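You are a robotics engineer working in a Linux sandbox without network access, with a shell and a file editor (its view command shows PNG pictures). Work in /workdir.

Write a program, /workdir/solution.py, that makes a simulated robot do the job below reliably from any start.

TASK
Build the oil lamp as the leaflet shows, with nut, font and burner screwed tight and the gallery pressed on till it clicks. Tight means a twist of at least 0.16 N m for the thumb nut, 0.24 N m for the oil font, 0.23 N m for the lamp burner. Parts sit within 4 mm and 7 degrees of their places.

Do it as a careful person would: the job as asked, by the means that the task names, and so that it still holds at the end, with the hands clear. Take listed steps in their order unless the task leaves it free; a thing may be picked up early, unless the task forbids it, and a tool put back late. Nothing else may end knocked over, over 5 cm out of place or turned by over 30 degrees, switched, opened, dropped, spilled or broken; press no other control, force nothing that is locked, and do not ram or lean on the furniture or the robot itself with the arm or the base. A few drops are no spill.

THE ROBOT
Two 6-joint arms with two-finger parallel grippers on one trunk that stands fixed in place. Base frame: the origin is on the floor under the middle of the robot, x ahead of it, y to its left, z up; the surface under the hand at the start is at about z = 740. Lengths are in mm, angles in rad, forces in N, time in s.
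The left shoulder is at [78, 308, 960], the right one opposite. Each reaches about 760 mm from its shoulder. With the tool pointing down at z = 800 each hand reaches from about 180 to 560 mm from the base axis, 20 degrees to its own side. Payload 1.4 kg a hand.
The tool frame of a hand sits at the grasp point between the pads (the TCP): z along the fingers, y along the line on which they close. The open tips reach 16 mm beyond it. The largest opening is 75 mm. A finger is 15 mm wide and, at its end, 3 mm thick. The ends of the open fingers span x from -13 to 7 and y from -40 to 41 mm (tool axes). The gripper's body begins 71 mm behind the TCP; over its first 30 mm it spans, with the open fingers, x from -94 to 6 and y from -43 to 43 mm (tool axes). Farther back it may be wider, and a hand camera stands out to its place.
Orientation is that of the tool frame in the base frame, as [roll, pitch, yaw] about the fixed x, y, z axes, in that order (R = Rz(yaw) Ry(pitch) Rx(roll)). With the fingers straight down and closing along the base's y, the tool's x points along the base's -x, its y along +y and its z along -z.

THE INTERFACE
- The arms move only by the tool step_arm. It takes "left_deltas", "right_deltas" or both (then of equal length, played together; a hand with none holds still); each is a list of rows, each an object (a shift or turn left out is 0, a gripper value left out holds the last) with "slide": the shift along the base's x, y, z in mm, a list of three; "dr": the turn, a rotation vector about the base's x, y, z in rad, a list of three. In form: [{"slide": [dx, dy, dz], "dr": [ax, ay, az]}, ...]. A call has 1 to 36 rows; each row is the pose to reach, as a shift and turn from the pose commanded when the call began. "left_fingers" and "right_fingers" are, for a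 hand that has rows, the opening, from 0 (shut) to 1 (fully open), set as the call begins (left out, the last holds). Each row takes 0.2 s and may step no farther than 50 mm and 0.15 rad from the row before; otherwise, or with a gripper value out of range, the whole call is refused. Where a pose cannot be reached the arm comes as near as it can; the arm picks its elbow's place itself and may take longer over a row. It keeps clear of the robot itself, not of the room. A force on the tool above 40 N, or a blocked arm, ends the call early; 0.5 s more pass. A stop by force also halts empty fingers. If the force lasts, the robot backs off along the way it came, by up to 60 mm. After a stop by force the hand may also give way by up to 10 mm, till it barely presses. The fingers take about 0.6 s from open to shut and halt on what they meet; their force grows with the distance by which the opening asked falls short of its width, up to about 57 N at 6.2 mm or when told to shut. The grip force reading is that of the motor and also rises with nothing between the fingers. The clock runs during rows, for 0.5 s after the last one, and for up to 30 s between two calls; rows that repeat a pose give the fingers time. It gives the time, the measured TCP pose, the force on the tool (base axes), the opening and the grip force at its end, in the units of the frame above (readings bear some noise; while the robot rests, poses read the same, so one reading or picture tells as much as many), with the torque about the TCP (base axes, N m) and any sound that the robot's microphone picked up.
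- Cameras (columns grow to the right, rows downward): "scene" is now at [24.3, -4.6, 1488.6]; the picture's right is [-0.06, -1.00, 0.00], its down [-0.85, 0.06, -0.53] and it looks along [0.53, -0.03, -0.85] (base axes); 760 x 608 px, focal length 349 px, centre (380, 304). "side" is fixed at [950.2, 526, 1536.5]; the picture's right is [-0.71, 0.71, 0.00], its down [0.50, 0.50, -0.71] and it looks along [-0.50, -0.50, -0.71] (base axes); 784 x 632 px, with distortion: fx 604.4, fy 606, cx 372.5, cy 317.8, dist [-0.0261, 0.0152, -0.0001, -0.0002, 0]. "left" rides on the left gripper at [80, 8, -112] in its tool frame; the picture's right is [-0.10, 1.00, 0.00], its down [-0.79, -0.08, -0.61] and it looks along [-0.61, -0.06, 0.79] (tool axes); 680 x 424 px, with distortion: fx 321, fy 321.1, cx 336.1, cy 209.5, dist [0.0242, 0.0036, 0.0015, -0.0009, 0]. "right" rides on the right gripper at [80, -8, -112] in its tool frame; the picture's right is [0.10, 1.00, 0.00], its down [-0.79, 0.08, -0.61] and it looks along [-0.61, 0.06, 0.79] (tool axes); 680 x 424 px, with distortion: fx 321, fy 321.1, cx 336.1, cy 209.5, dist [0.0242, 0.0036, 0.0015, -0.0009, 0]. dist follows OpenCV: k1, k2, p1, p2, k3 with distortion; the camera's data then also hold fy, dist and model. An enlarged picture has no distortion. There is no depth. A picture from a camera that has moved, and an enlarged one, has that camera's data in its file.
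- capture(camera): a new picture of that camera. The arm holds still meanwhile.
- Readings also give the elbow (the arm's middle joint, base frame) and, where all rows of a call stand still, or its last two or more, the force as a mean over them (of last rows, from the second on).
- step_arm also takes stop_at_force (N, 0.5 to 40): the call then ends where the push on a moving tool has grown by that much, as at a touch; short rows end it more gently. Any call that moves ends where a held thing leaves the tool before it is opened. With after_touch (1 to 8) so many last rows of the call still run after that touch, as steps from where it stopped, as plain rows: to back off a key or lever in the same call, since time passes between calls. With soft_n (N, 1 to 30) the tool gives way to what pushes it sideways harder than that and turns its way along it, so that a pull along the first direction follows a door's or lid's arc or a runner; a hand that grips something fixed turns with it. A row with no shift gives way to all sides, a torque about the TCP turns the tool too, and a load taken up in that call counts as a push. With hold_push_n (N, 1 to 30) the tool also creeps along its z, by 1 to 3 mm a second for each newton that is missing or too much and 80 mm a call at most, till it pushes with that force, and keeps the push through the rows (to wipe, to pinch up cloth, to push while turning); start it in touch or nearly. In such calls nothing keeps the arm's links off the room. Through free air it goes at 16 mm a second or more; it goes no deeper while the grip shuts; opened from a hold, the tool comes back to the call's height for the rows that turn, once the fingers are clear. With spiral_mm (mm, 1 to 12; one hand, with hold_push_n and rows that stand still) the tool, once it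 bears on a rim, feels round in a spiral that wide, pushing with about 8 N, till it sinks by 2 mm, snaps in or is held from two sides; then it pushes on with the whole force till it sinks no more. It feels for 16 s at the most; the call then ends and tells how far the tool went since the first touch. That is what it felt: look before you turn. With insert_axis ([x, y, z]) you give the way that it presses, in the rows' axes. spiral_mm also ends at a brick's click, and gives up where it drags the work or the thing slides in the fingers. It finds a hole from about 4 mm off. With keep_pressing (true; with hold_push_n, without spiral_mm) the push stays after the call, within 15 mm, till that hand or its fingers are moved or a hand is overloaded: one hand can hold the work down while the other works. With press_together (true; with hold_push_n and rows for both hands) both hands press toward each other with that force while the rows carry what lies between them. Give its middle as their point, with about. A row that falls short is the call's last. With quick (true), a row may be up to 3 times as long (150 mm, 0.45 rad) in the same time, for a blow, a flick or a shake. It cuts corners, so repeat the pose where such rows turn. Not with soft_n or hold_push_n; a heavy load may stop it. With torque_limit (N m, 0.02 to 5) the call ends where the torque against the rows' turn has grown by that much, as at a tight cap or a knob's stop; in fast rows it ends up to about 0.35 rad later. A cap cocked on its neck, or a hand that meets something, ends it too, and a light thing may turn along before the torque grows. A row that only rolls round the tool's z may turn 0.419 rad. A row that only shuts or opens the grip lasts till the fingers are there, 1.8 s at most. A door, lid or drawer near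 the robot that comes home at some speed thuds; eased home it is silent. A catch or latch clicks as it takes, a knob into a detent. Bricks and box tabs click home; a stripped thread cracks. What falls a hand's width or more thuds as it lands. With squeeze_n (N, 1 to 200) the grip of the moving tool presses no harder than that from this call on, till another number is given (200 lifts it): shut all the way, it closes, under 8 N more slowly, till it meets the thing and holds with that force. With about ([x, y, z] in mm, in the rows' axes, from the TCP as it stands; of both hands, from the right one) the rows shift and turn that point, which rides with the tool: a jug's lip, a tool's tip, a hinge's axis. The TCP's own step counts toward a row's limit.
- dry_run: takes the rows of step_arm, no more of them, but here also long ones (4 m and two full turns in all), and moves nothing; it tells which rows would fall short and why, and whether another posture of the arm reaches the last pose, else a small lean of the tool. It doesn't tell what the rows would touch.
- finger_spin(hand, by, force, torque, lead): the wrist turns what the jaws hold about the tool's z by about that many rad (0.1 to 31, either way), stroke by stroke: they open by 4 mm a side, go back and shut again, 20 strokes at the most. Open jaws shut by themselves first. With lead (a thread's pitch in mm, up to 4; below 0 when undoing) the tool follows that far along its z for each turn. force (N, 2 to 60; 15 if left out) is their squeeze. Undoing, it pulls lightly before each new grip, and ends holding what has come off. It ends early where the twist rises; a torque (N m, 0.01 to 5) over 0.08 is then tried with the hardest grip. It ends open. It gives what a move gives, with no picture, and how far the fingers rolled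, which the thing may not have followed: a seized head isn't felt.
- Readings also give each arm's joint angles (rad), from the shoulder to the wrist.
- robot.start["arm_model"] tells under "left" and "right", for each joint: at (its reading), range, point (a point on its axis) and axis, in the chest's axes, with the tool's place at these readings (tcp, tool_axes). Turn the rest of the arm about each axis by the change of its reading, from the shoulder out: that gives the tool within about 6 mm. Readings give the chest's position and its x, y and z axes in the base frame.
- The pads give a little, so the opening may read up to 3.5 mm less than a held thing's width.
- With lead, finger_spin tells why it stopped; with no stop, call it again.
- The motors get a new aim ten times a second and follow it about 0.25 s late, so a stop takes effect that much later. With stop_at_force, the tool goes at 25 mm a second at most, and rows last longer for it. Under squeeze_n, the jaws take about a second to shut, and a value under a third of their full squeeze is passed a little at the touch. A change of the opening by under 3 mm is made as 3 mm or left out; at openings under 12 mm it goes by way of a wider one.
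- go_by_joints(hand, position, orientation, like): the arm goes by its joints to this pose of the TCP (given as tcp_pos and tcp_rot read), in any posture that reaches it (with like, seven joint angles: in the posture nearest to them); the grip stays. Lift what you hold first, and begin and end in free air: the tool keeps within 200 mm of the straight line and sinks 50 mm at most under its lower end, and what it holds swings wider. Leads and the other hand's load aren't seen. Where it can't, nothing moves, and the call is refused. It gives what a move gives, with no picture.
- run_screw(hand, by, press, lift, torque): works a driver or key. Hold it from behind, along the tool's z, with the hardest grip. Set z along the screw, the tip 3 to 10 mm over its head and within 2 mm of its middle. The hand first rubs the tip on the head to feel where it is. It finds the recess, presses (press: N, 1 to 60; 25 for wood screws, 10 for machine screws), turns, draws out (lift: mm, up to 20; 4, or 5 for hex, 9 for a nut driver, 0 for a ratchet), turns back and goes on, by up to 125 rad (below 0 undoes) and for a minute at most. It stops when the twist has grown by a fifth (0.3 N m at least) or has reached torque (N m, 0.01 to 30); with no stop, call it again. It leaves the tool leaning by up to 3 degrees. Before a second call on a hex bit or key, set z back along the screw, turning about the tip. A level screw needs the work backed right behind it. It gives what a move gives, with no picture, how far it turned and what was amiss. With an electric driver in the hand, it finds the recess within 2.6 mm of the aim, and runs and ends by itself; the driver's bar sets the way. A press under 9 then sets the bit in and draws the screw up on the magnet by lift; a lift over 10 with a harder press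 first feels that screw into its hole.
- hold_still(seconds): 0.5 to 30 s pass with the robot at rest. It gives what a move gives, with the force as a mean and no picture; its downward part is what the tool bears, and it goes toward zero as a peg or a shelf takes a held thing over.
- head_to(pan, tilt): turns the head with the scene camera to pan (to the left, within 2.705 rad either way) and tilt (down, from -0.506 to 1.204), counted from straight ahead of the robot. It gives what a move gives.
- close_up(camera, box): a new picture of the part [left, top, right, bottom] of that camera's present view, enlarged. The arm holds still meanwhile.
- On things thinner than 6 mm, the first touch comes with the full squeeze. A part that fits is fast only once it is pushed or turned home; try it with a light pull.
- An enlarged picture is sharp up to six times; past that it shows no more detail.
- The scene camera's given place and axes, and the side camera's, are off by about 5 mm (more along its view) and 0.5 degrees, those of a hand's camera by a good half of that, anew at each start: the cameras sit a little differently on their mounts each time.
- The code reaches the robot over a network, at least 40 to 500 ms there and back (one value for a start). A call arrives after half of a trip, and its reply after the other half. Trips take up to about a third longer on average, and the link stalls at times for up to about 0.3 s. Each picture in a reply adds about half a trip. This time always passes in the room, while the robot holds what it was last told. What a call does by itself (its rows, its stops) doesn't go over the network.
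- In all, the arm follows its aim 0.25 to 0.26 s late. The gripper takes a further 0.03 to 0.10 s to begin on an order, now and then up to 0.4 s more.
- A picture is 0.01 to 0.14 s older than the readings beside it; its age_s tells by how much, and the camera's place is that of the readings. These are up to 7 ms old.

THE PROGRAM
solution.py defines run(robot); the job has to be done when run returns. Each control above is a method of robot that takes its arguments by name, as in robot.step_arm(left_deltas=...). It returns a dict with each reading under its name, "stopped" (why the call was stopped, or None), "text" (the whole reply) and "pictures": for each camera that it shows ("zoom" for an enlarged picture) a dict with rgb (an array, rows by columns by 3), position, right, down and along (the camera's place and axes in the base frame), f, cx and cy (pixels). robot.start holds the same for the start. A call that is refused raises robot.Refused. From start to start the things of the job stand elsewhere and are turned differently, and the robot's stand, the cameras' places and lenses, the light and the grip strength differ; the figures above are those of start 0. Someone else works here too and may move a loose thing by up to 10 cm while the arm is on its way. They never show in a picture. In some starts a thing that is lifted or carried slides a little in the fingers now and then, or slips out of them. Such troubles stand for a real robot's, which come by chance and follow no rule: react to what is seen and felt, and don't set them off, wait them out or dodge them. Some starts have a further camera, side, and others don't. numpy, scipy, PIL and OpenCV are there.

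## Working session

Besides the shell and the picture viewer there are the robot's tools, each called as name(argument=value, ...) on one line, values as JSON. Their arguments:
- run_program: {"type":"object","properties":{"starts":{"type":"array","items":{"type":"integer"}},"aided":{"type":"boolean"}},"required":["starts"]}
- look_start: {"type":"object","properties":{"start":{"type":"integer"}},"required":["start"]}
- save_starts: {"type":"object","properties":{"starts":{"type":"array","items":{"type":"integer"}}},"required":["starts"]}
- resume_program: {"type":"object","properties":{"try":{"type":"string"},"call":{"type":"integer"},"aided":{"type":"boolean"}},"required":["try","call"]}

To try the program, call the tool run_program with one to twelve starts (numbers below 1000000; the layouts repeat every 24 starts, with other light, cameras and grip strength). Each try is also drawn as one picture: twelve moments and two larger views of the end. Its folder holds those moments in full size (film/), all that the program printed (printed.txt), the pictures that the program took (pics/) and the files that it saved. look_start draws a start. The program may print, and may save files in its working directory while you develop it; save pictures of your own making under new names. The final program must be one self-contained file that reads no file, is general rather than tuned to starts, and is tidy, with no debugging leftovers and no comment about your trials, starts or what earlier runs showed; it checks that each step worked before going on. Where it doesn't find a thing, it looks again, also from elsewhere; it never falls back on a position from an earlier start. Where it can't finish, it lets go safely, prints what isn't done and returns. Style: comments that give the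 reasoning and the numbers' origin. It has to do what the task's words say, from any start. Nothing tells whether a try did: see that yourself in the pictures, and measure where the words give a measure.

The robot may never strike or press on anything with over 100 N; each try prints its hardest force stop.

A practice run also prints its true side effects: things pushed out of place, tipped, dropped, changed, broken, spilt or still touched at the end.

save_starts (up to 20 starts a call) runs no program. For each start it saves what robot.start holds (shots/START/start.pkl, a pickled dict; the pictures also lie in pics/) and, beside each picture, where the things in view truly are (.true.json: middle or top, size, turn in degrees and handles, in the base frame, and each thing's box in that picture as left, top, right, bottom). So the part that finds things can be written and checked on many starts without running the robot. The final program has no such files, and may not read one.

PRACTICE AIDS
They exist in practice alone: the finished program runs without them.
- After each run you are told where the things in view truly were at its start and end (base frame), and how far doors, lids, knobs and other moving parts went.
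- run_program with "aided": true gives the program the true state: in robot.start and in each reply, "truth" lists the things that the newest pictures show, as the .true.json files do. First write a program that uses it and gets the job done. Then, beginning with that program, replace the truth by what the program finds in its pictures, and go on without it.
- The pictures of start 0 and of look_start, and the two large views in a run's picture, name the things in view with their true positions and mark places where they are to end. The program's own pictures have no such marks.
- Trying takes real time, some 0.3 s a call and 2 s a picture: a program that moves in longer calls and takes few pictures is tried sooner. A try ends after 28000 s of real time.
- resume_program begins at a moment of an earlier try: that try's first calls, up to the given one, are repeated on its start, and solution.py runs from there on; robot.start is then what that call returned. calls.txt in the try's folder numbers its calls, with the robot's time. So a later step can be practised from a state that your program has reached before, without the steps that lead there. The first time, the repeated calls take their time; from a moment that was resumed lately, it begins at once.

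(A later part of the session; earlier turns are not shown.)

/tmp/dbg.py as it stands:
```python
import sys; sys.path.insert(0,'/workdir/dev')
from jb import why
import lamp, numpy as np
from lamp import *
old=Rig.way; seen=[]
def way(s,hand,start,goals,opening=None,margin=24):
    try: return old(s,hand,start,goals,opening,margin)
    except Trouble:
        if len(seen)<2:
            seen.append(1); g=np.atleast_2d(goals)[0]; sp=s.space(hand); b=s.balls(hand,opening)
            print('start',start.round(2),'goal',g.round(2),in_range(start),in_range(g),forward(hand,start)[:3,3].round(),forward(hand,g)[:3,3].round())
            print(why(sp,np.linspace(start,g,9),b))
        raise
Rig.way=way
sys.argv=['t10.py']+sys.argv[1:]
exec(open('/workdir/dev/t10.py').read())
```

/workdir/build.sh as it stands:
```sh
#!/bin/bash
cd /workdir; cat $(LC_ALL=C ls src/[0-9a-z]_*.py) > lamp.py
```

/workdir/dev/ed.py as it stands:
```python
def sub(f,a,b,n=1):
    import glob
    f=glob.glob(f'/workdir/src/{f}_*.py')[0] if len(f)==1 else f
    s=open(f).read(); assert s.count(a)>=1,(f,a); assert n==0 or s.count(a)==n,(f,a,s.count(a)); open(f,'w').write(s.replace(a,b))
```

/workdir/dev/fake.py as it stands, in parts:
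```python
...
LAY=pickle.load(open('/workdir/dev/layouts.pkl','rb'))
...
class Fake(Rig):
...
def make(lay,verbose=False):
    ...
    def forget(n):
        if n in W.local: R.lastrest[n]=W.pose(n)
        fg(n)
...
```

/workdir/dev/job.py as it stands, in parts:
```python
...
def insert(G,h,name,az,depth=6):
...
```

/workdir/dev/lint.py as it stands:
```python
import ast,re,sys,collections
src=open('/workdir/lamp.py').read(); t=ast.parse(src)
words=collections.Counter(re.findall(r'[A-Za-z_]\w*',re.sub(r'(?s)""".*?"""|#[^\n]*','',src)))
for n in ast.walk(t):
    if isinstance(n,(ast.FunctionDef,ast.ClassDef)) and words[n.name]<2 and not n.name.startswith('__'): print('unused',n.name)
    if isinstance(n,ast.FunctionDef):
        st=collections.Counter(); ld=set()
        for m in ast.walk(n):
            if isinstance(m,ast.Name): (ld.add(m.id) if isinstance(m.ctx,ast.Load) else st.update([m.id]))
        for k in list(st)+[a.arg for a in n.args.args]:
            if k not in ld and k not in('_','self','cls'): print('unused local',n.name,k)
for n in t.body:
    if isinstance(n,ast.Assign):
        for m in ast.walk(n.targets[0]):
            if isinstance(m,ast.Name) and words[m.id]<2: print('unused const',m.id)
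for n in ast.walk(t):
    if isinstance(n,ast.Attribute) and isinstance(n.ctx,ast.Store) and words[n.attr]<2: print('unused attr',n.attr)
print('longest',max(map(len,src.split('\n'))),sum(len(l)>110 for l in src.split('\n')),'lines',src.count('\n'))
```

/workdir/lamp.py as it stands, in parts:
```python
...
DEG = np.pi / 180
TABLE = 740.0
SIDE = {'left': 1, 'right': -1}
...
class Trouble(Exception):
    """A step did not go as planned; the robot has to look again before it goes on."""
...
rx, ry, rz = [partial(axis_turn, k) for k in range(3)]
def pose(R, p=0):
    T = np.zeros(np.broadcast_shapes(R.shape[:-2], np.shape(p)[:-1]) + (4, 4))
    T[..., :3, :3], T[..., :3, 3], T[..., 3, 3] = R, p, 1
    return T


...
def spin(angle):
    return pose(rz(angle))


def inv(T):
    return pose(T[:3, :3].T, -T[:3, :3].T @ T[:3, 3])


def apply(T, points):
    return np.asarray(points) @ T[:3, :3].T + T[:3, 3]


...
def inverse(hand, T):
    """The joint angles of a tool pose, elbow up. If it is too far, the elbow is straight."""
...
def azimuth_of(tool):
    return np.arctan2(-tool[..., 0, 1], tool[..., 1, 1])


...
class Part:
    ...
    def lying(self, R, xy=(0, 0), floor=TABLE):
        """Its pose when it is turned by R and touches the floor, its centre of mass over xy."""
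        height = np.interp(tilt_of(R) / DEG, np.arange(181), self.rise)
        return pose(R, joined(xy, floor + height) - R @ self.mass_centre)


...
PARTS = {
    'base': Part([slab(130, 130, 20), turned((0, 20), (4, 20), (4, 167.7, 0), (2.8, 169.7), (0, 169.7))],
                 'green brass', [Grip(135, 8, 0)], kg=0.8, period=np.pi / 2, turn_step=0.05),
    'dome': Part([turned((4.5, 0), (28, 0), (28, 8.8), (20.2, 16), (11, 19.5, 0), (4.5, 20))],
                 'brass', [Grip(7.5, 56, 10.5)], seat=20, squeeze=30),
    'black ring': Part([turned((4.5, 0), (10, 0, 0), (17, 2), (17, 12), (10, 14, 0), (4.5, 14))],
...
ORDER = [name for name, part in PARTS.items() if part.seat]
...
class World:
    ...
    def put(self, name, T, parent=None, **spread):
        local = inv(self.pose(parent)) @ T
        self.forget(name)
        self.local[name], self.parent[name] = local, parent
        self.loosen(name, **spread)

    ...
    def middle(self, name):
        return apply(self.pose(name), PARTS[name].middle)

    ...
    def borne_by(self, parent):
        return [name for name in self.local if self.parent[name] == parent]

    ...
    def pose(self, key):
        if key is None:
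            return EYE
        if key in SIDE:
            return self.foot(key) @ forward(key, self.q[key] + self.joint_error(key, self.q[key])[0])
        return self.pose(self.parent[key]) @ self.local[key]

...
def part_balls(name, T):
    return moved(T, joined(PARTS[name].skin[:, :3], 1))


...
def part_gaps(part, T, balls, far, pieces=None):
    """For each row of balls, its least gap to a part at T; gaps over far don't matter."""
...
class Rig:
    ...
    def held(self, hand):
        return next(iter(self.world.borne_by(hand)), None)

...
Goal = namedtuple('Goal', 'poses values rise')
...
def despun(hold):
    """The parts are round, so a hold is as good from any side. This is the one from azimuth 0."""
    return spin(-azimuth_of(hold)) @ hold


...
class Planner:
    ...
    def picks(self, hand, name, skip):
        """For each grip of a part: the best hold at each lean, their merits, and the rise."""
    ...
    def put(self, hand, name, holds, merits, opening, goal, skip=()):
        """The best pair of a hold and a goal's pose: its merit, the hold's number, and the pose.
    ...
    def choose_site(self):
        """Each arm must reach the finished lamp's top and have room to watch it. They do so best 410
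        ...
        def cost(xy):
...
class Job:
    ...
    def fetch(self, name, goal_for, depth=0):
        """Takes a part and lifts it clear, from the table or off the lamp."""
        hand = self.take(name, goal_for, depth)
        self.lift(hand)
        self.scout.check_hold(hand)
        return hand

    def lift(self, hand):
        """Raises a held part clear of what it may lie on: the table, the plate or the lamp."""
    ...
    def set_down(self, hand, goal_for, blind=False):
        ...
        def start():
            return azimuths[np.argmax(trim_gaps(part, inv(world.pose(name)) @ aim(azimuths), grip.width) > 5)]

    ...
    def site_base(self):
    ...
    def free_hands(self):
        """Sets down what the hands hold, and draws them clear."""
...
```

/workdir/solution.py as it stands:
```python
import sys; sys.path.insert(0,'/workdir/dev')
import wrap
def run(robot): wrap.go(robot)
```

```bash
cd /workdir/dev; python - <<'EOF'
from ed import sub
sub('6',"        for _ in range(250):\n","        for tried in range(400):\n")
sub('6',"""                    cost[leg] = cost[leg[::-1]] = np.inf
""","""                    cost[leg] = cost[leg[::-1]] = np.inf
                    cost[list(leg)] += tried // 100 * 40        # after many misses, other poses get their turn
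""")
sub('a',"""        world, planner = self.world, self.planner
        for hand in SIDE:
            if hand not in self.rig.calibrated:""","""        for hand in SIDE:
            if hand not in self.rig.calibrated:""")
sub('a',"        if 'base' not in world.local:\n            raise Trouble('the base is not to be found')","        if 'base' not in self.world.local:\n            raise Trouble('the base is not to be found')")
sub('a','"""Learns the arms\' errors and brings the base to its site."""','"""Learns the arms\' errors, and looks once more for what is missing."""')
sub('a',"""    def site_base(self):
""","""    def site_base(self):
        \"\"\"Clears a lane for the base, and brings it to where both arms can work on the lamp.\"\"\"
""")
EOF
cd ..; ./build.sh; python dev/lint.py; cd dev; python /tmp/dbg.py 5 2>&1 | grep  "chimney\|Trouble" | cut -c1-200; awk 'length>112' ../lamp.py
```

```text
unused local edges eye
unused local on_lamp hand
unused local on_site hand
unused local on_site name
longest 120 35 lines 2563
chimney 95 [446. 194.] ok cpu 0 chimn/l-72 [] 169
chimney 180 [377. 216.] ok cpu 3 chimn/r-126(-42) chimney:96>95 chimn/r-60 [] 169
    Trouble: no hand can get at the shade. @add:60/add:2498/fetch:2166/take:2162
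                 'pale brass', [Grip(62, 27, 8), Grip(2.5, 34.6, 12.5)], seat=156, thread=4, twist=0.24, kg=0.3),
                    'pale blue', [Grip(90, 31.8, 0)], seat=242, mouth=256, squeeze=30, glass=True, turn_step=0.07),
    return [(PALM, EYE), (MOTOR, shift([-44, 0, -190]))] + [(shape, T) for shape in (FINGER, SLIDE) for T in sides]
            maps.append(cv2.convertScaleAbs(cv2.GaussianBlur(np.square(np.square(share)), (0, 0), 1.3), alpha=255))
                found.append((name, H, moves[peaks], score[peaks], 1.5 + 0.02 * np.ptp(outline.uv, axis=0).max()))
        for tilt in sorted({part.resting_tilt(k * DEG) for k in range(0, 91 if part.reversible else 181, 2)} - {0}):
        fits = [(self.polish(name, T, floor), floor) for T, _, floor in distinct(resting, 8) + distinct(lodged, 25)]
    off_centre = np.array([np.abs(s.view.project(apply(s.back, X)) / s.view.size - 0.5).max(1) for s in searches])
                rough = [candidate for candidate in rough if norm(apply(candidate[1], PARTS[name].middle) - point) > 25]
                gaps[still_free] = np.minimum(gaps[still_free], self.clearance(step[still_free], balls, far, True))
        q = self.readings(pose(R, point - far[:, None] * sight[..., 2] - R @ self.world.mount[self.hand][:3, 3]))
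                  orientation=list(self.reply[hand + '_tcp_rot']), like=list(self.reply[hand + '_joint angles']))
                if self.view_from(hand, point, [330, 400], [0.9, 1.3], lambda sights: -2 * SIDE[hand] * sights[:, 1]):
        grips = part.grips[:1] if upright else part.grips + [Grip(part.grips[0].height, part.grips[0].width, 12.5)]
                rise = max(rise, world.lamp_top(name) + OVER - apply(world.local[name], part.skin[:, :3])[:, 2].min())
            merits[usable] = space.merit(tools[usable], hand_balls(world, hand, grip.opening), (0, 12, rise / 2, rise))
        rests = np.array([[part.resting_tilt(abs(wrap(tilt + d)), 5) for d in (0, -0.1, 0.1)] for tilt in tilts])
        room = np.min([part_gaps(PARTS[other], world.pose(other), joined(joined(xy, TABLE + 10), 0)[:, None], 130)
                options += [(0.1 * (last - first) - 2 * tilt + self.whim(()) / 5, hand, tilt, azimuths[first:last])
        self.rig.travel(OTHER[hand], self.planner.watch_postures(OTHER[hand], self.world.on_axis(height), tool), 75)
                rig.follow(hand, [rig.reading_for(hand, tool) for tool in shift(width * petals) @ at(height - 3)])
        world.put(name, world.pose(name) @ up(-sunk) @ spin(-angle), 'base', tilt=0.005, turn=0.12, side=0.3, axial=0.7)
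            if name == 'nut' and self.sits(name, part.seat):        # the other way up, it slides over the thread
```

```bash
cd /workdir/dev; python - <<'EOF'
from ed import sub
sub('9','''    def off_lane(self, xy, lane):
''','''    def right_below(self, hand, name):
        """The table under a held part, if it is free: the way out when no better spot will do."""
        world, part = self.world, PARTS[name]
        T = world.pose(name) @ spin(azimuth_of(inv(world.local[name])))
        T = part.lying(T[:3, :3], apply(T, part.mass_centre)[:2])
        free = all(part_gaps(PARTS[other], world.pose(other), part_balls(name, T), 9) > 0
                   for other in world.borne_by(None))
        return Goal(T[None], np.array([0 if free else -np.inf]), 0)

    def off_lane(self, xy, lane):
''')
sub('a','''                self.lift(hand)
                self.set_down(hand, self.planner.on_table, blind=True)
''','''                self.lift(hand)
                try:
                    self.set_down(hand, self.planner.on_table, blind=True)
                except Trouble:
                    if not rig.held(hand):
                        raise
                    self.set_down(hand, self.planner.right_below, blind=True)
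''')
EOF
cd ..; ./build.sh; cd dev; cat > /tmp/t15.py <<'EOF'
import sys; sys.path.insert(0,'/workdir/dev')
from fake import *
for name,tilt in (('cup',0),('font',121),('chimney',180)):
    J=make(LAY[0]); W=J.world; R=J.rig; J.planner.choose_site(); P=PARTS[name]
    W.put(name,P.lying(rz(1)@ry(tilt*DEG),W.pose(name)[:2,3])); R.step=name
    h=J.fetch(name,J.planner.on_table); print(W.middle(name))
    def bad(hand,n): raise Trouble('x')
    J.planner.on_table=bad
    J.free_hands(); print(name,W.middle(name),W.parent[name],R.moves,R.notes)
EOF
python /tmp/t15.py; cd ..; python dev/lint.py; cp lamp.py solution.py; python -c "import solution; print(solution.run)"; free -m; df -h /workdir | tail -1
```

```text
[ 344.88 -230.06  777.03]
cup [ 344.8  -230.1   747.05] None ['cup/r26', 'cup:0>0'] []
[410.54 203.67 799.33]
font [410.45 203.67 769.73] None ['font/l90(0)', 'font:121>121'] []
[291.68 390.29 826.09]
chimney [291.63 390.3  796.1 ] None ['chimn/l-126(-44)', 'chimney:180>180'] []
unused local edges eye
unused local on_lamp hand
unused local on_site hand
unused local on_site name
unused local right_below hand
longest 120 35 lines 2577
<function run at 0x7f62ace904a0>
               total        used        free      shared  buff/cache   available
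Mem:            3984         410        3380          13         455        3574
Swap:              0           0           0
/dev/vda        252G   13G   69G  16% /
```

run_program(starts=[12,13,14,15,16,17,18])

```text
start 12: the program ran to its end; ended at 1772 s after 1391 calls; force stops 0; side effects: none; picture: runs/032_start12/film.png
truly, at the start (base frame, mm): lamp base middle [596.0, 81.0, 824.0], turned 117.0 degrees; foot dome middle [393.0, 418.0, 750.0], turned 146.0 degrees; black ring middle [403.0, -254.0, 747.0], turned 30.0 degrees; lamp stem middle [423.0, 131.0, 759.0], turned 85.0 degrees; brass ring middle [279.0, 207.0, 746.0], turned 89.0 degrees; glass bead middle [357.0, 116.0, 752.0], turned 55.0 degrees; brass cup middle [358.0, -119.0, 747.0], turned 2.0 degrees; shade holder middle [582.0, -299.0, 753.0], turned 143.0 degrees; round wick middle [450.0, 256.0, 752.0], turned 127.0 degrees; flame spreader middle [314.0, -42.0, 754.0], turned 137.0 degrees; glass chimney middle [555.0, 237.0, 796.0], turned 107.0 degrees; lamp shade middle [644.0, 382.0, 778.0], turned -15.0 degrees; shade crown middle [327.0, -205.0, 749.0], turned -1.0 degrees; thumb nut middle [494.0, 336.0, 746.0], turned 17.0 degrees; oil font middle [404.0, -28.0, 776.0], turned 73.0 degrees; lamp burner middle [431.0, -170.0, 760.0], turned 179.0 degrees
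truly, at the end (base frame, mm): lamp base middle [377.0, 17.0, 824.0], turned 62.0 degrees; foot dome middle [377.0, 17.0, 770.0], turned 72.0 degrees; black ring middle [377.0, 18.0, 787.0], turned 56.0 degrees; lamp stem middle [377.0, 17.0, 813.0], turned 67.0 degrees; brass ring middle [377.0, 17.0, 838.0], turned 61.0 degrees; glass bead middle [377.0, 17.0, 856.0], turned 37.0 degrees; brass cup middle [377.0, 17.0, 875.0], turned 6.0 degrees; shade holder middle [377.0, 17.0, 959.0], turned -152.0 degrees; round wick middle [377.0, 17.0, 986.0], turned 94.0 degrees; flame spreader middle [377.0, 17.0, 999.0], turned 129.0 degrees; glass chimney middle [377.0, 16.0, 1038.0], turned 77.0 degrees; lamp shade middle [377.0, 16.0, 1002.0], turned -56.0 degrees; shade crown middle [378.0, 15.0, 1043.0], turned 26.0 degrees; thumb nut middle [377.0, 17.0, 889.0], turned -53.0 degrees; oil font middle [377.0, 17.0, 932.0], turned 57.0 degrees; lamp burner middle [372.0, 17.0, 979.0], turned -175.0 degrees
Trouble: the font is not where it should be.
The dome is on.
The black ring is on.
The stem is on.
The brass ring is on.
The bead is on.
The cup is on.
The nut is on.
The font is on.
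The holder is on.
The burner is on.
The wick is on.
The gallery is on.
The spreader is on.
The chimney is on.
The shade is on.
The crown is on.
The lamp is built.

start 13: the program ran to its end; ended at 1994 s after 1354 calls; force stops 0; side effects: none; picture: runs/032_start13/film.png
truly, at the start (base frame, mm): lamp base middle [545.0, 61.0, 824.0], turned -89.0 degrees; foot dome middle [321.0, 202.0, 750.0], turned 103.0 degrees; black ring middle [479.0, -166.0, 747.0], turned 42.0 degrees; lamp stem middle [698.0, 254.0, 759.0], turned 25.0 degrees; brass ring middle [327.0, 271.0, 746.0], turned 66.0 degrees; glass bead middle [440.0, -70.0, 752.0], turned -53.0 degrees; brass cup middle [397.0, 18.0, 747.0], turned -27.0 degrees; shade holder middle [623.0, -331.0, 753.0], turned 69.0 degrees; round wick middle [611.0, 256.0, 752.0], turned 98.0 degrees; flame spreader middle [408.0, 138.0, 754.0], turned -14.0 degrees; glass chimney middle [504.0, 505.0, 796.0], turned -60.0 degrees; lamp shade middle [442.0, 371.0, 778.0], turned 18.0 degrees; shade crown middle [345.0, -328.0, 749.0], turned -18.0 degrees; thumb nut middle [602.0, 180.0, 746.0], turned 120.0 degrees; oil font middle [704.0, 87.0, 776.0], turned 169.0 degrees; lamp burner middle [384.0, -221.0, 760.0], turned -62.0 degrees
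truly, at the end (base frame, mm): lamp base middle [380.0, 9.0, 824.0], turned -108.0 degrees; foot dome middle [379.0, 9.0, 770.0], turned 74.0 degrees; black ring middle [380.0, 10.0, 787.0], turned 57.0 degrees; lamp stem middle [380.0, 9.0, 813.0], turned -26.0 degrees; brass ring middle [380.0, 9.0, 838.0], turned 38.0 degrees; glass bead middle [380.0, 9.0, 856.0], turned -48.0 degrees; brass cup middle [380.0, 9.0, 875.0], turned -44.0 degrees; shade holder middle [379.0, 9.0, 959.0], turned -52.0 degrees; round wick middle [379.0, 9.0, 986.0], turned 57.0 degrees; flame spreader middle [379.0, 9.0, 999.0], turned -33.0 degrees; glass chimney middle [380.0, 8.0, 1038.0], turned -126.0 degrees; lamp shade middle [380.0, 8.0, 1002.0], turned -36.0 degrees; shade crown middle [379.0, 8.0, 1043.0], turned 65.0 degrees; thumb nut middle [380.0, 9.0, 889.0], turned 69.0 degrees; oil font middle [380.0, 9.0, 932.0], turned -130.0 degrees; lamp burner middle [385.0, 8.0, 979.0], turned -11.0 degrees
The dome is on.
The black ring is on.
The stem is on.
The brass ring is on.
The bead is on.
The cup is on.
The nut is on.
Trouble: the font is not where it should be.
The font is on.
The holder is on.
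The burner is on.
The wick is on.
The gallery is on.
The spreader is on.
The chimney is on.
The shade is on.
The crown is on.
The lamp is built.

start 14: the program ran to its end; ended at 2368 s after 1415 calls; force stops 0; side effects: none; picture: runs/032_start14/film.png
truly, at the start (base frame, mm): lamp base middle [356.0, 288.0, 824.0], turned 180.0 degrees; foot dome middle [259.0, 96.0, 750.0], turned -158.0 degrees; black ring middle [479.0, -253.0, 747.0], turned 171.0 degrees; lamp stem middle [461.0, 170.0, 759.0], turned 15.0 degrees; brass ring middle [227.0, 181.0, 746.0], turned 107.0 degrees; glass bead middle [267.0, 19.0, 752.0], turned -153.0 degrees; brass cup middle [552.0, -220.0, 747.0], turned -160.0 degrees; shade holder middle [538.0, -368.0, 753.0], turned 75.0 degrees; round wick middle [259.0, 334.0, 752.0], turned 34.0 degrees; flame spreader middle [535.0, -138.0, 754.0], turned -48.0 degrees; glass chimney middle [357.0, -133.0, 796.0], turned -63.0 degrees; lamp shade middle [610.0, 196.0, 778.0], turned 14.0 degrees; shade crown middle [465.0, -56.0, 749.0], turned 126.0 degrees; thumb nut middle [450.0, 435.0, 746.0], turned 33.0 degrees; oil font middle [443.0, 92.0, 776.0], turned 91.0 degrees; lamp burner middle [570.0, 13.0, 760.0], turned -174.0 degrees
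truly, at the end (base frame, mm): lamp base middle [407.0, -4.0, 824.0], turned 145.0 degrees; foot dome middle [406.0, -3.0, 770.0], turned 169.0 degrees; black ring middle [406.0, -3.0, 787.0], turned -156.0 degrees; lamp stem middle [406.0, -4.0, 813.0], turned -16.0 degrees; brass ring middle [406.0, -4.0, 838.0], turned -4.0 degrees; glass bead middle [406.0, -4.0, 856.0], turned 174.0 degrees; brass cup middle [406.0, -4.0, 875.0], turned -127.0 degrees; shade holder middle [406.0, -4.0, 959.0], turned 119.0 degrees; round wick middle [407.0, -3.0, 986.0], turned -23.0 degrees; flame spreader middle [406.0, -3.0, 999.0], turned -19.0 degrees; glass chimney middle [406.0, -3.0, 1038.0], turned -43.0 degrees; lamp shade middle [406.0, -4.0, 1002.0], turned -11.0 degrees; shade crown middle [406.0, -3.0, 1043.0], turned 170.0 degrees; thumb nut middle [407.0, -4.0, 889.0], turned -61.0 degrees; oil font middle [407.0, -4.0, 932.0], turned 68.0 degrees; lamp burner middle [401.0, -3.0, 979.0], turned 174.0 degrees
The dome is on.
The black ring is on.
The stem is on.
The brass ring is on.
The bead is on.
The cup is on.
The nut is on.
The font is on.
The holder is on.
The burner is on.
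The wick is on.
The gallery is on.
The spreader is on.
The chimney is on.
The shade is on.
The crown is on.
The lamp is built.

start 15: the program ran to its end; ended at 1752 s after 1303 calls; force stops 0; side effects: none; picture: runs/032_start15/film.png
truly, at the start (base frame, mm): lamp base middle [480.0, 190.0, 824.0], turned -90.0 degrees; foot dome middle [415.0, 635.0, 750.0], turned -133.0 degrees; black ring middle [542.0, -49.0, 747.0], turned 123.0 degrees; lamp stem middle [391.0, 341.0, 759.0], turned -163.0 degrees; brass ring middle [642.0, 314.0, 746.0], turned 150.0 degrees; glass bead middle [392.0, -4.0, 752.0], turned -95.0 degrees; brass cup middle [312.0, 195.0, 747.0], turned -118.0 degrees; shade holder middle [565.0, -190.0, 753.0], turned -31.0 degrees; round wick middle [586.0, 234.0, 752.0], turned 62.0 degrees; flame spreader middle [273.0, -74.0, 754.0], turned 58.0 degrees; glass chimney middle [663.0, 491.0, 796.0], turned -137.0 degrees; lamp shade middle [416.0, 476.0, 778.0], turned 79.0 degrees; shade crown middle [359.0, -145.0, 749.0], turned -47.0 degrees; thumb nut middle [289.0, 453.0, 746.0], turned 102.0 degrees; oil font middle [633.0, 114.0, 776.0], turned -60.0 degrees; lamp burner middle [395.0, -253.0, 760.0], turned 173.0 degrees
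truly, at the end (base frame, mm): lamp base middle [354.0, 44.0, 824.0], turned -128.0 degrees; foot dome middle [353.0, 45.0, 770.0], turned 144.0 degrees; black ring middle [353.0, 44.0, 787.0], turned 142.0 degrees; lamp stem middle [353.0, 45.0, 813.0], turned 144.0 degrees; brass ring middle [354.0, 45.0, 838.0], turned 111.0 degrees; glass bead middle [353.0, 45.0, 856.0], turned -87.0 degrees; brass cup middle [354.0, 44.0, 875.0], turned -132.0 degrees; shade holder middle [354.0, 45.0, 959.0], turned 41.0 degrees; round wick middle [353.0, 44.0, 986.0], turned 33.0 degrees; flame spreader middle [354.0, 44.0, 999.0], turned 74.0 degrees; glass chimney middle [354.0, 44.0, 1038.0], turned 160.0 degrees; lamp shade middle [354.0, 44.0, 1002.0], turned 19.0 degrees; shade crown middle [354.0, 44.0, 1043.0], turned -28.0 degrees; thumb nut middle [354.0, 44.0, 889.0], turned -17.0 degrees; oil font middle [354.0, 44.0, 932.0], turned -74.0 degrees; lamp burner middle [349.0, 42.0, 979.0], turned -154.0 degrees
The dome is on.
The black ring is on.
The stem is on.
The brass ring is on.
The bead is on.
The cup is on.
The nut is on.
The font is on.
The holder is on.
The burner is on.
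The wick is on.
The gallery is on.
The spreader is on.
The chimney is on.
The shade is on.
The crown is on.
The lamp is built.

start 16: the program ran to its end; ended at 1419 s after 1200 calls; force stops 0; side effects: none; picture: runs/032_start16/film.png
truly, at the start (base frame, mm): lamp base middle [633.0, 17.0, 824.0], turned 177.0 degrees; foot dome middle [433.0, 135.0, 750.0], turned 84.0 degrees; black ring middle [422.0, -363.0, 747.0], turned 80.0 degrees; lamp stem middle [429.0, 42.0, 759.0], turned 175.0 degrees; brass ring middle [325.0, 214.0, 746.0], turned -43.0 degrees; glass bead middle [422.0, -70.0, 752.0], turned -157.0 degrees; brass cup middle [361.0, -250.0, 747.0], turned 57.0 degrees; shade holder middle [632.0, -346.0, 753.0], turned 81.0 degrees; round wick middle [738.0, 137.0, 752.0], turned 55.0 degrees; flame spreader middle [565.0, -84.0, 754.0], turned -99.0 degrees; glass chimney middle [494.0, -58.0, 796.0], turned -165.0 degrees; lamp shade middle [505.0, 303.0, 778.0], turned 67.0 degrees; shade crown middle [391.0, -146.0, 749.0], turned -81.0 degrees; thumb nut middle [387.0, 222.0, 746.0], turned -172.0 degrees; oil font middle [565.0, 171.0, 776.0], turned 170.0 degrees; lamp burner middle [325.0, -31.0, 760.0], turned 51.0 degrees
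truly, at the end (base frame, mm): lamp base middle [393.0, 12.0, 824.0], turned 149.0 degrees; foot dome middle [392.0, 12.0, 770.0], turned 64.0 degrees; black ring middle [392.0, 12.0, 787.0], turned 139.0 degrees; lamp stem middle [392.0, 12.0, 813.0], turned 169.0 degrees; brass ring middle [393.0, 12.0, 838.0], turned -51.0 degrees; glass bead middle [392.0, 12.0, 856.0], turned -143.0 degrees; brass cup middle [392.0, 12.0, 875.0], turned 93.0 degrees; shade holder middle [392.0, 11.0, 959.0], turned 138.0 degrees; round wick middle [738.0, 137.0, 752.0], turned 55.0 degrees; flame spreader middle [279.0, 124.0, 754.0], turned -54.0 degrees; glass chimney middle [477.0, -252.0, 796.0], turned 161.0 degrees; lamp shade middle [505.0, 303.0, 778.0], turned 67.0 degrees; shade crown middle [391.0, -146.0, 749.0], turned -81.0 degrees; thumb nut middle [393.0, 12.0, 889.0], turned 145.0 degrees; oil font middle [393.0, 12.0, 932.0], turned 140.0 degrees; lamp burner middle [397.0, 15.0, 979.0], turned 35.0 degrees
The dome is on.
The black ring is on.
The stem is on.
The brass ring is on.
The bead is on.
The cup is on.
The nut is on.
The font is on.
The holder is on.
The burner is on.
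Trouble: no hand can get at the wick.
Trouble: no hand can get at the wick.
Trouble: no hand can get at the wick.
Trouble: no hand can get at the wick.
Trouble: no hand can get at the wick.
Trouble: no hand can get at the wick.
Trouble: no hand can get at the wick.
Trouble: no hand can get at the wick.
Not done: wick, gallery, spreader, chimney, shade, crown.

start 17: the program ran to its end; ended at 1933 s after 1390 calls; force stops 0; side effects: none; picture: runs/032_start17/film.png
truly, at the start (base frame, mm): lamp base middle [477.0, 37.0, 824.0], turned -86.0 degrees; foot dome middle [343.0, 104.0, 750.0], turned 92.0 degrees; black ring middle [384.0, -93.0, 747.0], turned 16.0 degrees; lamp stem middle [451.0, 283.0, 759.0], turned -160.0 degrees; brass ring middle [404.0, 447.0, 746.0], turned 175.0 degrees; glass bead middle [314.0, -134.0, 752.0], turned 72.0 degrees; brass cup middle [306.0, -56.0, 747.0], turned 153.0 degrees; shade holder middle [544.0, -233.0, 753.0], turned 113.0 degrees; round wick middle [350.0, 417.0, 752.0], turned -176.0 degrees; flame spreader middle [401.0, -285.0, 754.0], turned 98.0 degrees; glass chimney middle [608.0, 211.0, 796.0], turned 25.0 degrees; lamp shade middle [583.0, 349.0, 778.0], turned 119.0 degrees; shade crown middle [677.0, 14.0, 749.0], turned -78.0 degrees; thumb nut middle [424.0, 390.0, 746.0], turned 177.0 degrees; oil font middle [512.0, 184.0, 776.0], turned -61.0 degrees; lamp burner middle [365.0, -220.0, 760.0], turned -177.0 degrees
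truly, at the end (base frame, mm): lamp base middle [443.0, 14.0, 824.0], turned -91.0 degrees; foot dome middle [443.0, 14.0, 770.0], turned 91.0 degrees; black ring middle [444.0, 14.0, 787.0], turned 27.0 degrees; lamp stem middle [444.0, 13.0, 813.0], turned 165.0 degrees; brass ring middle [442.0, 13.0, 838.0], turned 115.0 degrees; glass bead middle [443.0, 13.0, 856.0], turned 68.0 degrees; brass cup middle [444.0, 13.0, 875.0], turned 155.0 degrees; shade holder middle [443.0, 13.0, 959.0], turned 134.0 degrees; round wick middle [443.0, 13.0, 986.0], turned 127.0 degrees; flame spreader middle [443.0, 14.0, 999.0], turned 128.0 degrees; glass chimney middle [444.0, 13.0, 1038.0], turned 0.0 degrees; lamp shade middle [443.0, 14.0, 1002.0], turned 85.0 degrees; shade crown middle [443.0, 13.0, 1043.0], turned -68.0 degrees; thumb nut middle [443.0, 14.0, 889.0], turned 116.0 degrees; oil font middle [443.0, 14.0, 932.0], turned -84.0 degrees; lamp burner middle [438.0, 12.0, 979.0], turned -162.0 degrees
The dome is on.
The black ring is on.
The stem is on.
The brass ring is on.
The bead is on.
The cup is on.
The nut is on.
The font is on.
The holder is on.
The burner is on.
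The wick is on.
The gallery is on.
The spreader is on.
The chimney is on.
The shade is on.
The crown is on.
The lamp is built.

start 18: the program ran to its end; ended at 1770 s after 1313 calls; force stops 0; side effects: none; picture: runs/032_start18/film.png
truly, at the start (base frame, mm): lamp base middle [580.0, 77.0, 824.0], turned -23.0 degrees; foot dome middle [396.0, 491.0, 750.0], turned 128.0 degrees; black ring middle [437.0, 22.0, 747.0], turned -63.0 degrees; lamp stem middle [361.0, 391.0, 759.0], turned 69.0 degrees; brass ring middle [342.0, 119.0, 746.0], turned 178.0 degrees; glass bead middle [396.0, -239.0, 752.0], turned 144.0 degrees; brass cup middle [372.0, -132.0, 747.0], turned 176.0 degrees; shade holder middle [623.0, -244.0, 753.0], turned -87.0 degrees; round wick middle [340.0, 256.0, 752.0], turned -10.0 degrees; flame spreader middle [687.0, -68.0, 754.0], turned 161.0 degrees; glass chimney middle [432.0, 161.0, 796.0], turned 38.0 degrees; lamp shade middle [658.0, 475.0, 778.0], turned -37.0 degrees; shade crown middle [491.0, -184.0, 749.0], turned -99.0 degrees; thumb nut middle [539.0, 305.0, 746.0], turned -23.0 degrees; oil font middle [331.0, 188.0, 776.0], turned 176.0 degrees; lamp burner middle [510.0, -78.0, 760.0], turned 117.0 degrees
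truly, at the end (base frame, mm): lamp base middle [377.0, 9.0, 824.0], turned -49.0 degrees; foot dome middle [377.0, 10.0, 770.0], turned 45.0 degrees; black ring middle [377.0, 10.0, 787.0], turned -23.0 degrees; lamp stem middle [377.0, 9.0, 813.0], turned 1.0 degrees; brass ring middle [377.0, 10.0, 838.0], turned 162.0 degrees; glass bead middle [377.0, 9.0, 856.0], turned 173.0 degrees; brass cup middle [377.0, 9.0, 875.0], turned -166.0 degrees; shade holder middle [378.0, 9.0, 959.0], turned -49.0 degrees; round wick middle [377.0, 9.0, 986.0], turned -37.0 degrees; flame spreader middle [378.0, 10.0, 999.0], turned -171.0 degrees; glass chimney middle [377.0, 9.0, 1038.0], turned 18.0 degrees; lamp shade middle [378.0, 10.0, 1002.0], turned -99.0 degrees; shade crown middle [377.0, 9.0, 1043.0], turned -71.0 degrees; thumb nut middle [377.0, 9.0, 889.0], turned -97.0 degrees; oil font middle [377.0, 9.0, 932.0], turned 161.0 degrees; lamp burner middle [376.0, 15.0, 979.0], turned 97.0 degrees
The dome is on.
The black ring is on.
The stem is on.
The brass ring is on.
The bead is on.
The cup is on.
The nut is on.
The font is on.
The holder is on.
The burner is on.
The wick is on.
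The gallery is on.
The spreader is on.
The chimney is on.
The shade is on.
The crown is on.
The lamp is built.
```

View /workdir/runs/032_start16/film.png

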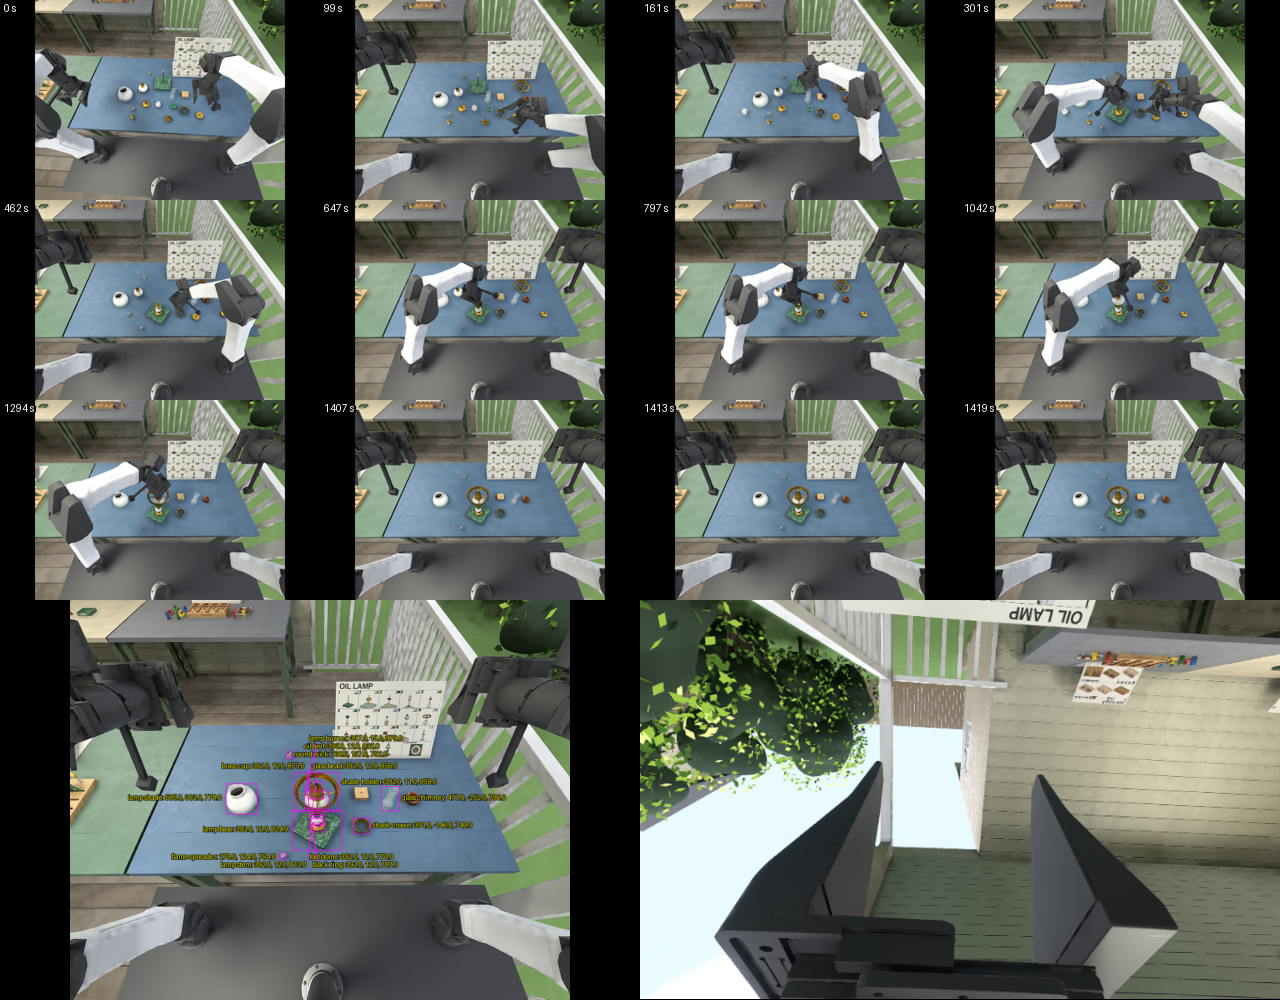

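View /workdir/runs/032_start12/film.png

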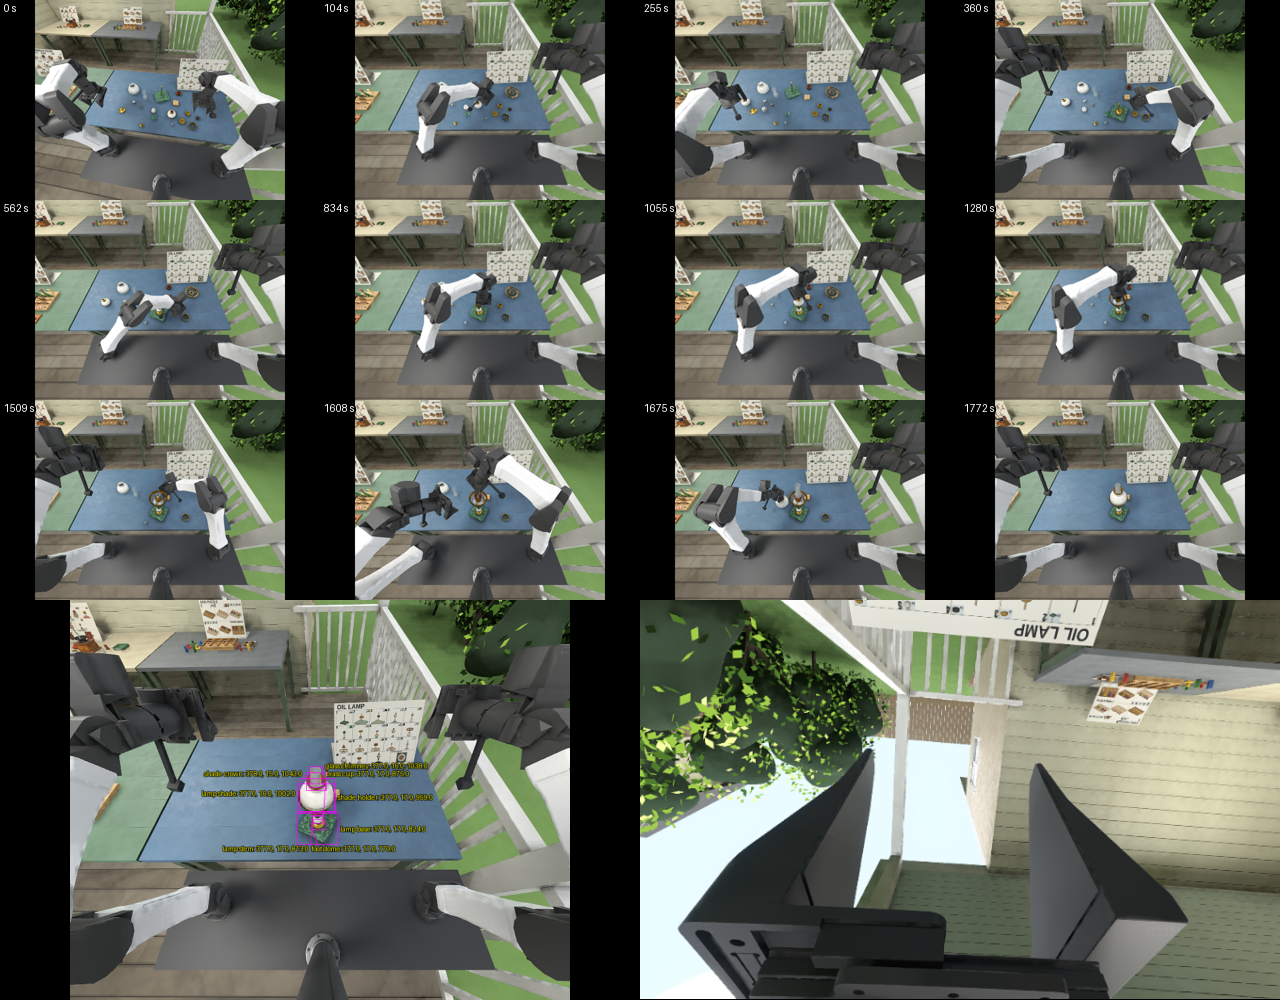

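```bash
cd /workdir; ls runs/032_start16; ls runs/032_start16/pics | head -20; head -5 runs/032_start16/calls.txt; cat dev/h.py
```

```text
calls.txt
film
film.png
pics
printed.txt
solution.py
000_left.json
000_left.png
000_right.json
000_right.png
000_scene.json
000_scene.png
000_side.json
000_side.png
007_scene.json
007_scene.png
008_zoom.json
008_zoom.png
009_zoom.json
009_zoom.png
010_zoom.json
010_zoom.png
011_zoom.json
011_zoom.png
012_zoom.json
012_zoom.png
1 0.8 s go_by_joints
2 3.6 s step_arm
3 4.4 s go_by_joints
4 7.1 s step_arm
5 8.2 s head_to
"""offline helpers for the new code (lamp.py)"""
import os; os.environ['OPENBLAS_NUM_THREADS']='1'
import sys,json,glob,pickle,time; sys.path.insert(0,'/workdir')
from lamp import *
from PIL import Image
np.set_printoptions(precision=2,suppress=True,linewidth=170); cv2.setNumThreads(1)
NAME={'lamp base':'base','foot dome':'dome','black ring':'black ring','lamp stem':'stem','brass ring':'brass ring','glass bead':'bead','brass cup':'cup','shade holder':'holder','round wick':'wick','flame spreader':'spreader','glass chimney':'chimney','lamp shade':'shade','shade crown':'crown','thumb nut':'nut','oil font':'font','lamp burner':'burner'}
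def loadpic(f):
    p=json.load(open(f[:-4]+'.json')); p['rgb']=np.array(Image.open(f).convert('RGB')); return p
def save(name,ims,cols,w=None,h=None):
    w=w or max(i.shape[1] for i in ims); h=h or max(i.shape[0] for i in ims); o=Image.new('RGB',(w*cols,h*((len(ims)+cols-1)//cols)))
    for k,i in enumerate(ims):
        s=min(w/i.shape[1],h/i.shape[0]); o.paste(Image.fromarray(i).resize((int(i.shape[1]*s),int(i.shape[0]*s)),Image.LANCZOS),((k%cols)*w,(k//cols)*h))
    o.save('/workdir/pics/'+name+'.png')
def layout(st):
    t=[]
    for f in glob.glob(f'/workdir/shots/{st%24}/pics/*.true.json'): x=json.load(open(f)); t+=x if isinstance(x,list) else x['things']
    return {NAME[x['name']]:pose(rz(x['yaw']*DEG),[*x['centre'][:2],740]) for x in t}
def overlay(W,v,names=None,label=None):
    im=v.rgb.copy()
    for n,(o,J) in W.outlines(v,list(W.local) if names is None else names,300).items():
        for u in o.uv: cv2.circle(im,tuple(np.round(u*16).astype(int).tolist()),9,(255,0,0),-1,cv2.LINE_AA,4)
    if label: cv2.putText(im,label,(4,16),0,0.6,(255,255,0),2)
    return im
MOUNT={'left':pose(rot([-0.4965,-0.5475,1.602]),[80.05,7.7,-111.1]),'right':pose(rot([-0.5338,-0.4842,1.4154]),[80.1,-7.7,-111.0])}
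def survey(st):
    fs=sorted(glob.glob(f'/workdir/runs/024_start{st}/pics/0[01]*.png')); fs=[f for f in fs if '000_' not in f and ('scene' in f or 'zoom' in f)]
    W=World(MOUNT)
    for h in SIDE: W.move_arm(h,np.array([0.9*SIDE[h],-0.1,1.8,1.3,0,0])); W.width[h]=75
    return W,[View.of('scene',loadpic(f)) for f in fs]
```

```bash
cd /workdir/dev; cat > t16.py <<'EOF'
"""farthest upright pick per part"""
from fake import *
for name in sys.argv[1:] or ['base']+ORDER:
    P=PARTS[name]; J=make(LAY[0]); W=J.world; R=J.rig
    for n in list(W.local): W.forget(n)
    last=None
    for d in range(640,800,4):
        W.put(name,pose(rz(0.3),[60+d*np.cos(.2),300-d*np.sin(.2),TABLE]))
        p=list(J.planner.picks('left',name,()))
        if not p: break
        g,holds,merits,rise=p[0]; H=despun(holds[merits.argmax()]); last=d,round(np.arctan2(H[0,2],-H[2,2])/DEG),round(merits.max(),1),rise,inverse('left',W.pose(name)@holds[merits.argmax()]).round(2)
    print(name,last)
EOF
python t16.py; python - <<'EOF'
import pickle,numpy as np,glob
s=pickle.load(open(glob.glob('/workdir/shots/0/start.pkl')[0],'rb'))
for j in s['arm_model']['left']['joints'] if 'joints' in s['arm_model']['left'] else s['arm_model']['left'].items(): print(j)
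EOF
```

```text
base (724, 68, np.float64(-2.1), np.float64(69.70000000000005), array([-0.18,  1.24,  0.73, -0.01,  0.1 ,  0.04]))
dome (692, 50, np.float64(0.2), np.float64(47.25), array([-0.18,  1.45,  0.56,  0.26,  0.08,  0.07]))
black ring (692, 50, np.float64(0.3), 45, array([-0.18,  1.45,  0.56,  0.27,  0.08,  0.07]))
stem (688, 50, np.float64(0.3), np.float64(60.0), array([-0.18,  1.43,  0.59,  0.25,  0.08,  0.07]))
brass ring (692, 50, np.float64(0.3), 45, array([-0.18,  1.45,  0.56,  0.26,  0.08,  0.07]))
bead (692, 50, np.float64(-0.4), np.float64(47.0), array([-0.18,  1.47,  0.51,  0.3 ,  0.08,  0.07]))
cup (692, 50, np.float64(0.1), 45, array([-0.18,  1.45,  0.55,  0.27,  0.08,  0.07]))
nut (692, 50, np.float64(0.3), 45, array([-0.18,  1.45,  0.56,  0.26,  0.08,  0.07]))
font (744, 68, np.float64(-3.5), 45, array([-0.18,  1.49,  0.5 , -0.03,  0.1 ,  0.04]))
holder (688, 50, np.float64(-1.3), np.float64(52.700000000000045), array([-0.25,  1.48,  0.49,  0.34, -0.27, -0.24]))
burner (692, 50, np.float64(-0.7), np.float64(66.5), array([-0.18,  1.46,  0.53,  0.28,  0.08,  0.07]))
wick (692, 50, np.float64(-0.2), 45, array([-0.18,  1.44,  0.53,  0.29,  0.08,  0.07]))
gallery (692, 50, np.float64(-0.4), 45, array([-0.18,  1.46,  0.51,  0.3 ,  0.08,  0.07]))
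spreader (712, 56, np.float64(-0.8), 45, array([-0.18,  1.47,  0.51,  0.18,  0.09,  0.06]))
chimney (732, 68, np.float64(-1.5), np.float64(57.200000000000045), array([-0.18,  1.38,  0.62, -0.05,  0.1 ,  0.04]))
shade (744, 68, np.float64(-1.9), 45, array([-0.18,  1.46,  0.53, -0.03,  0.1 ,  0.04]))
crown (692, 50, np.float64(0.1), 45, array([-0.18,  1.43,  0.56,  0.28,  0.08,  0.07]))
('at', [-0.43878, 0.09495, 0.0, 1.79943, 1.23883, 1.58808, -0.43529])
('range', [[-2.58309, 3.01942], [-1.53589, 2.05949], [0.0, 0.0], [0.03491, 3.05433], [-1.53589, 1.53589], [0.03491, 3.10669], [-2.05949, 2.05949]])
('point', [[60.0, 300.0, -40.9], [78.1, 308.5, 0.0], [78.1, 308.5, 0.0], [100.8, 319.1, 262.8], [328.3, 425.9, 241.8], [364.6, 443.0, 168.1], [328.9, 426.9, 132.5]])
('axis', [[0.0, 0.0, -1.0], [-0.4249, 0.9053, 0.0], [0.0, 0.0, 0.0], [-0.4249, 0.9053, 0.0], [-0.4249, 0.9053, 0.0], [0.9052, 0.4249, 0.0083], [-0.0002, -0.0192, 0.9998]])
('slides', [False, False, False, False, False, False, False])
('tcp', [284.9, 429.2, 1.5])
('tool_axes', [[-1.0, -0.0036, -0.0002], [-0.0036, 0.9998, 0.0192], [0.0002, 0.0192, -0.9998]])
```

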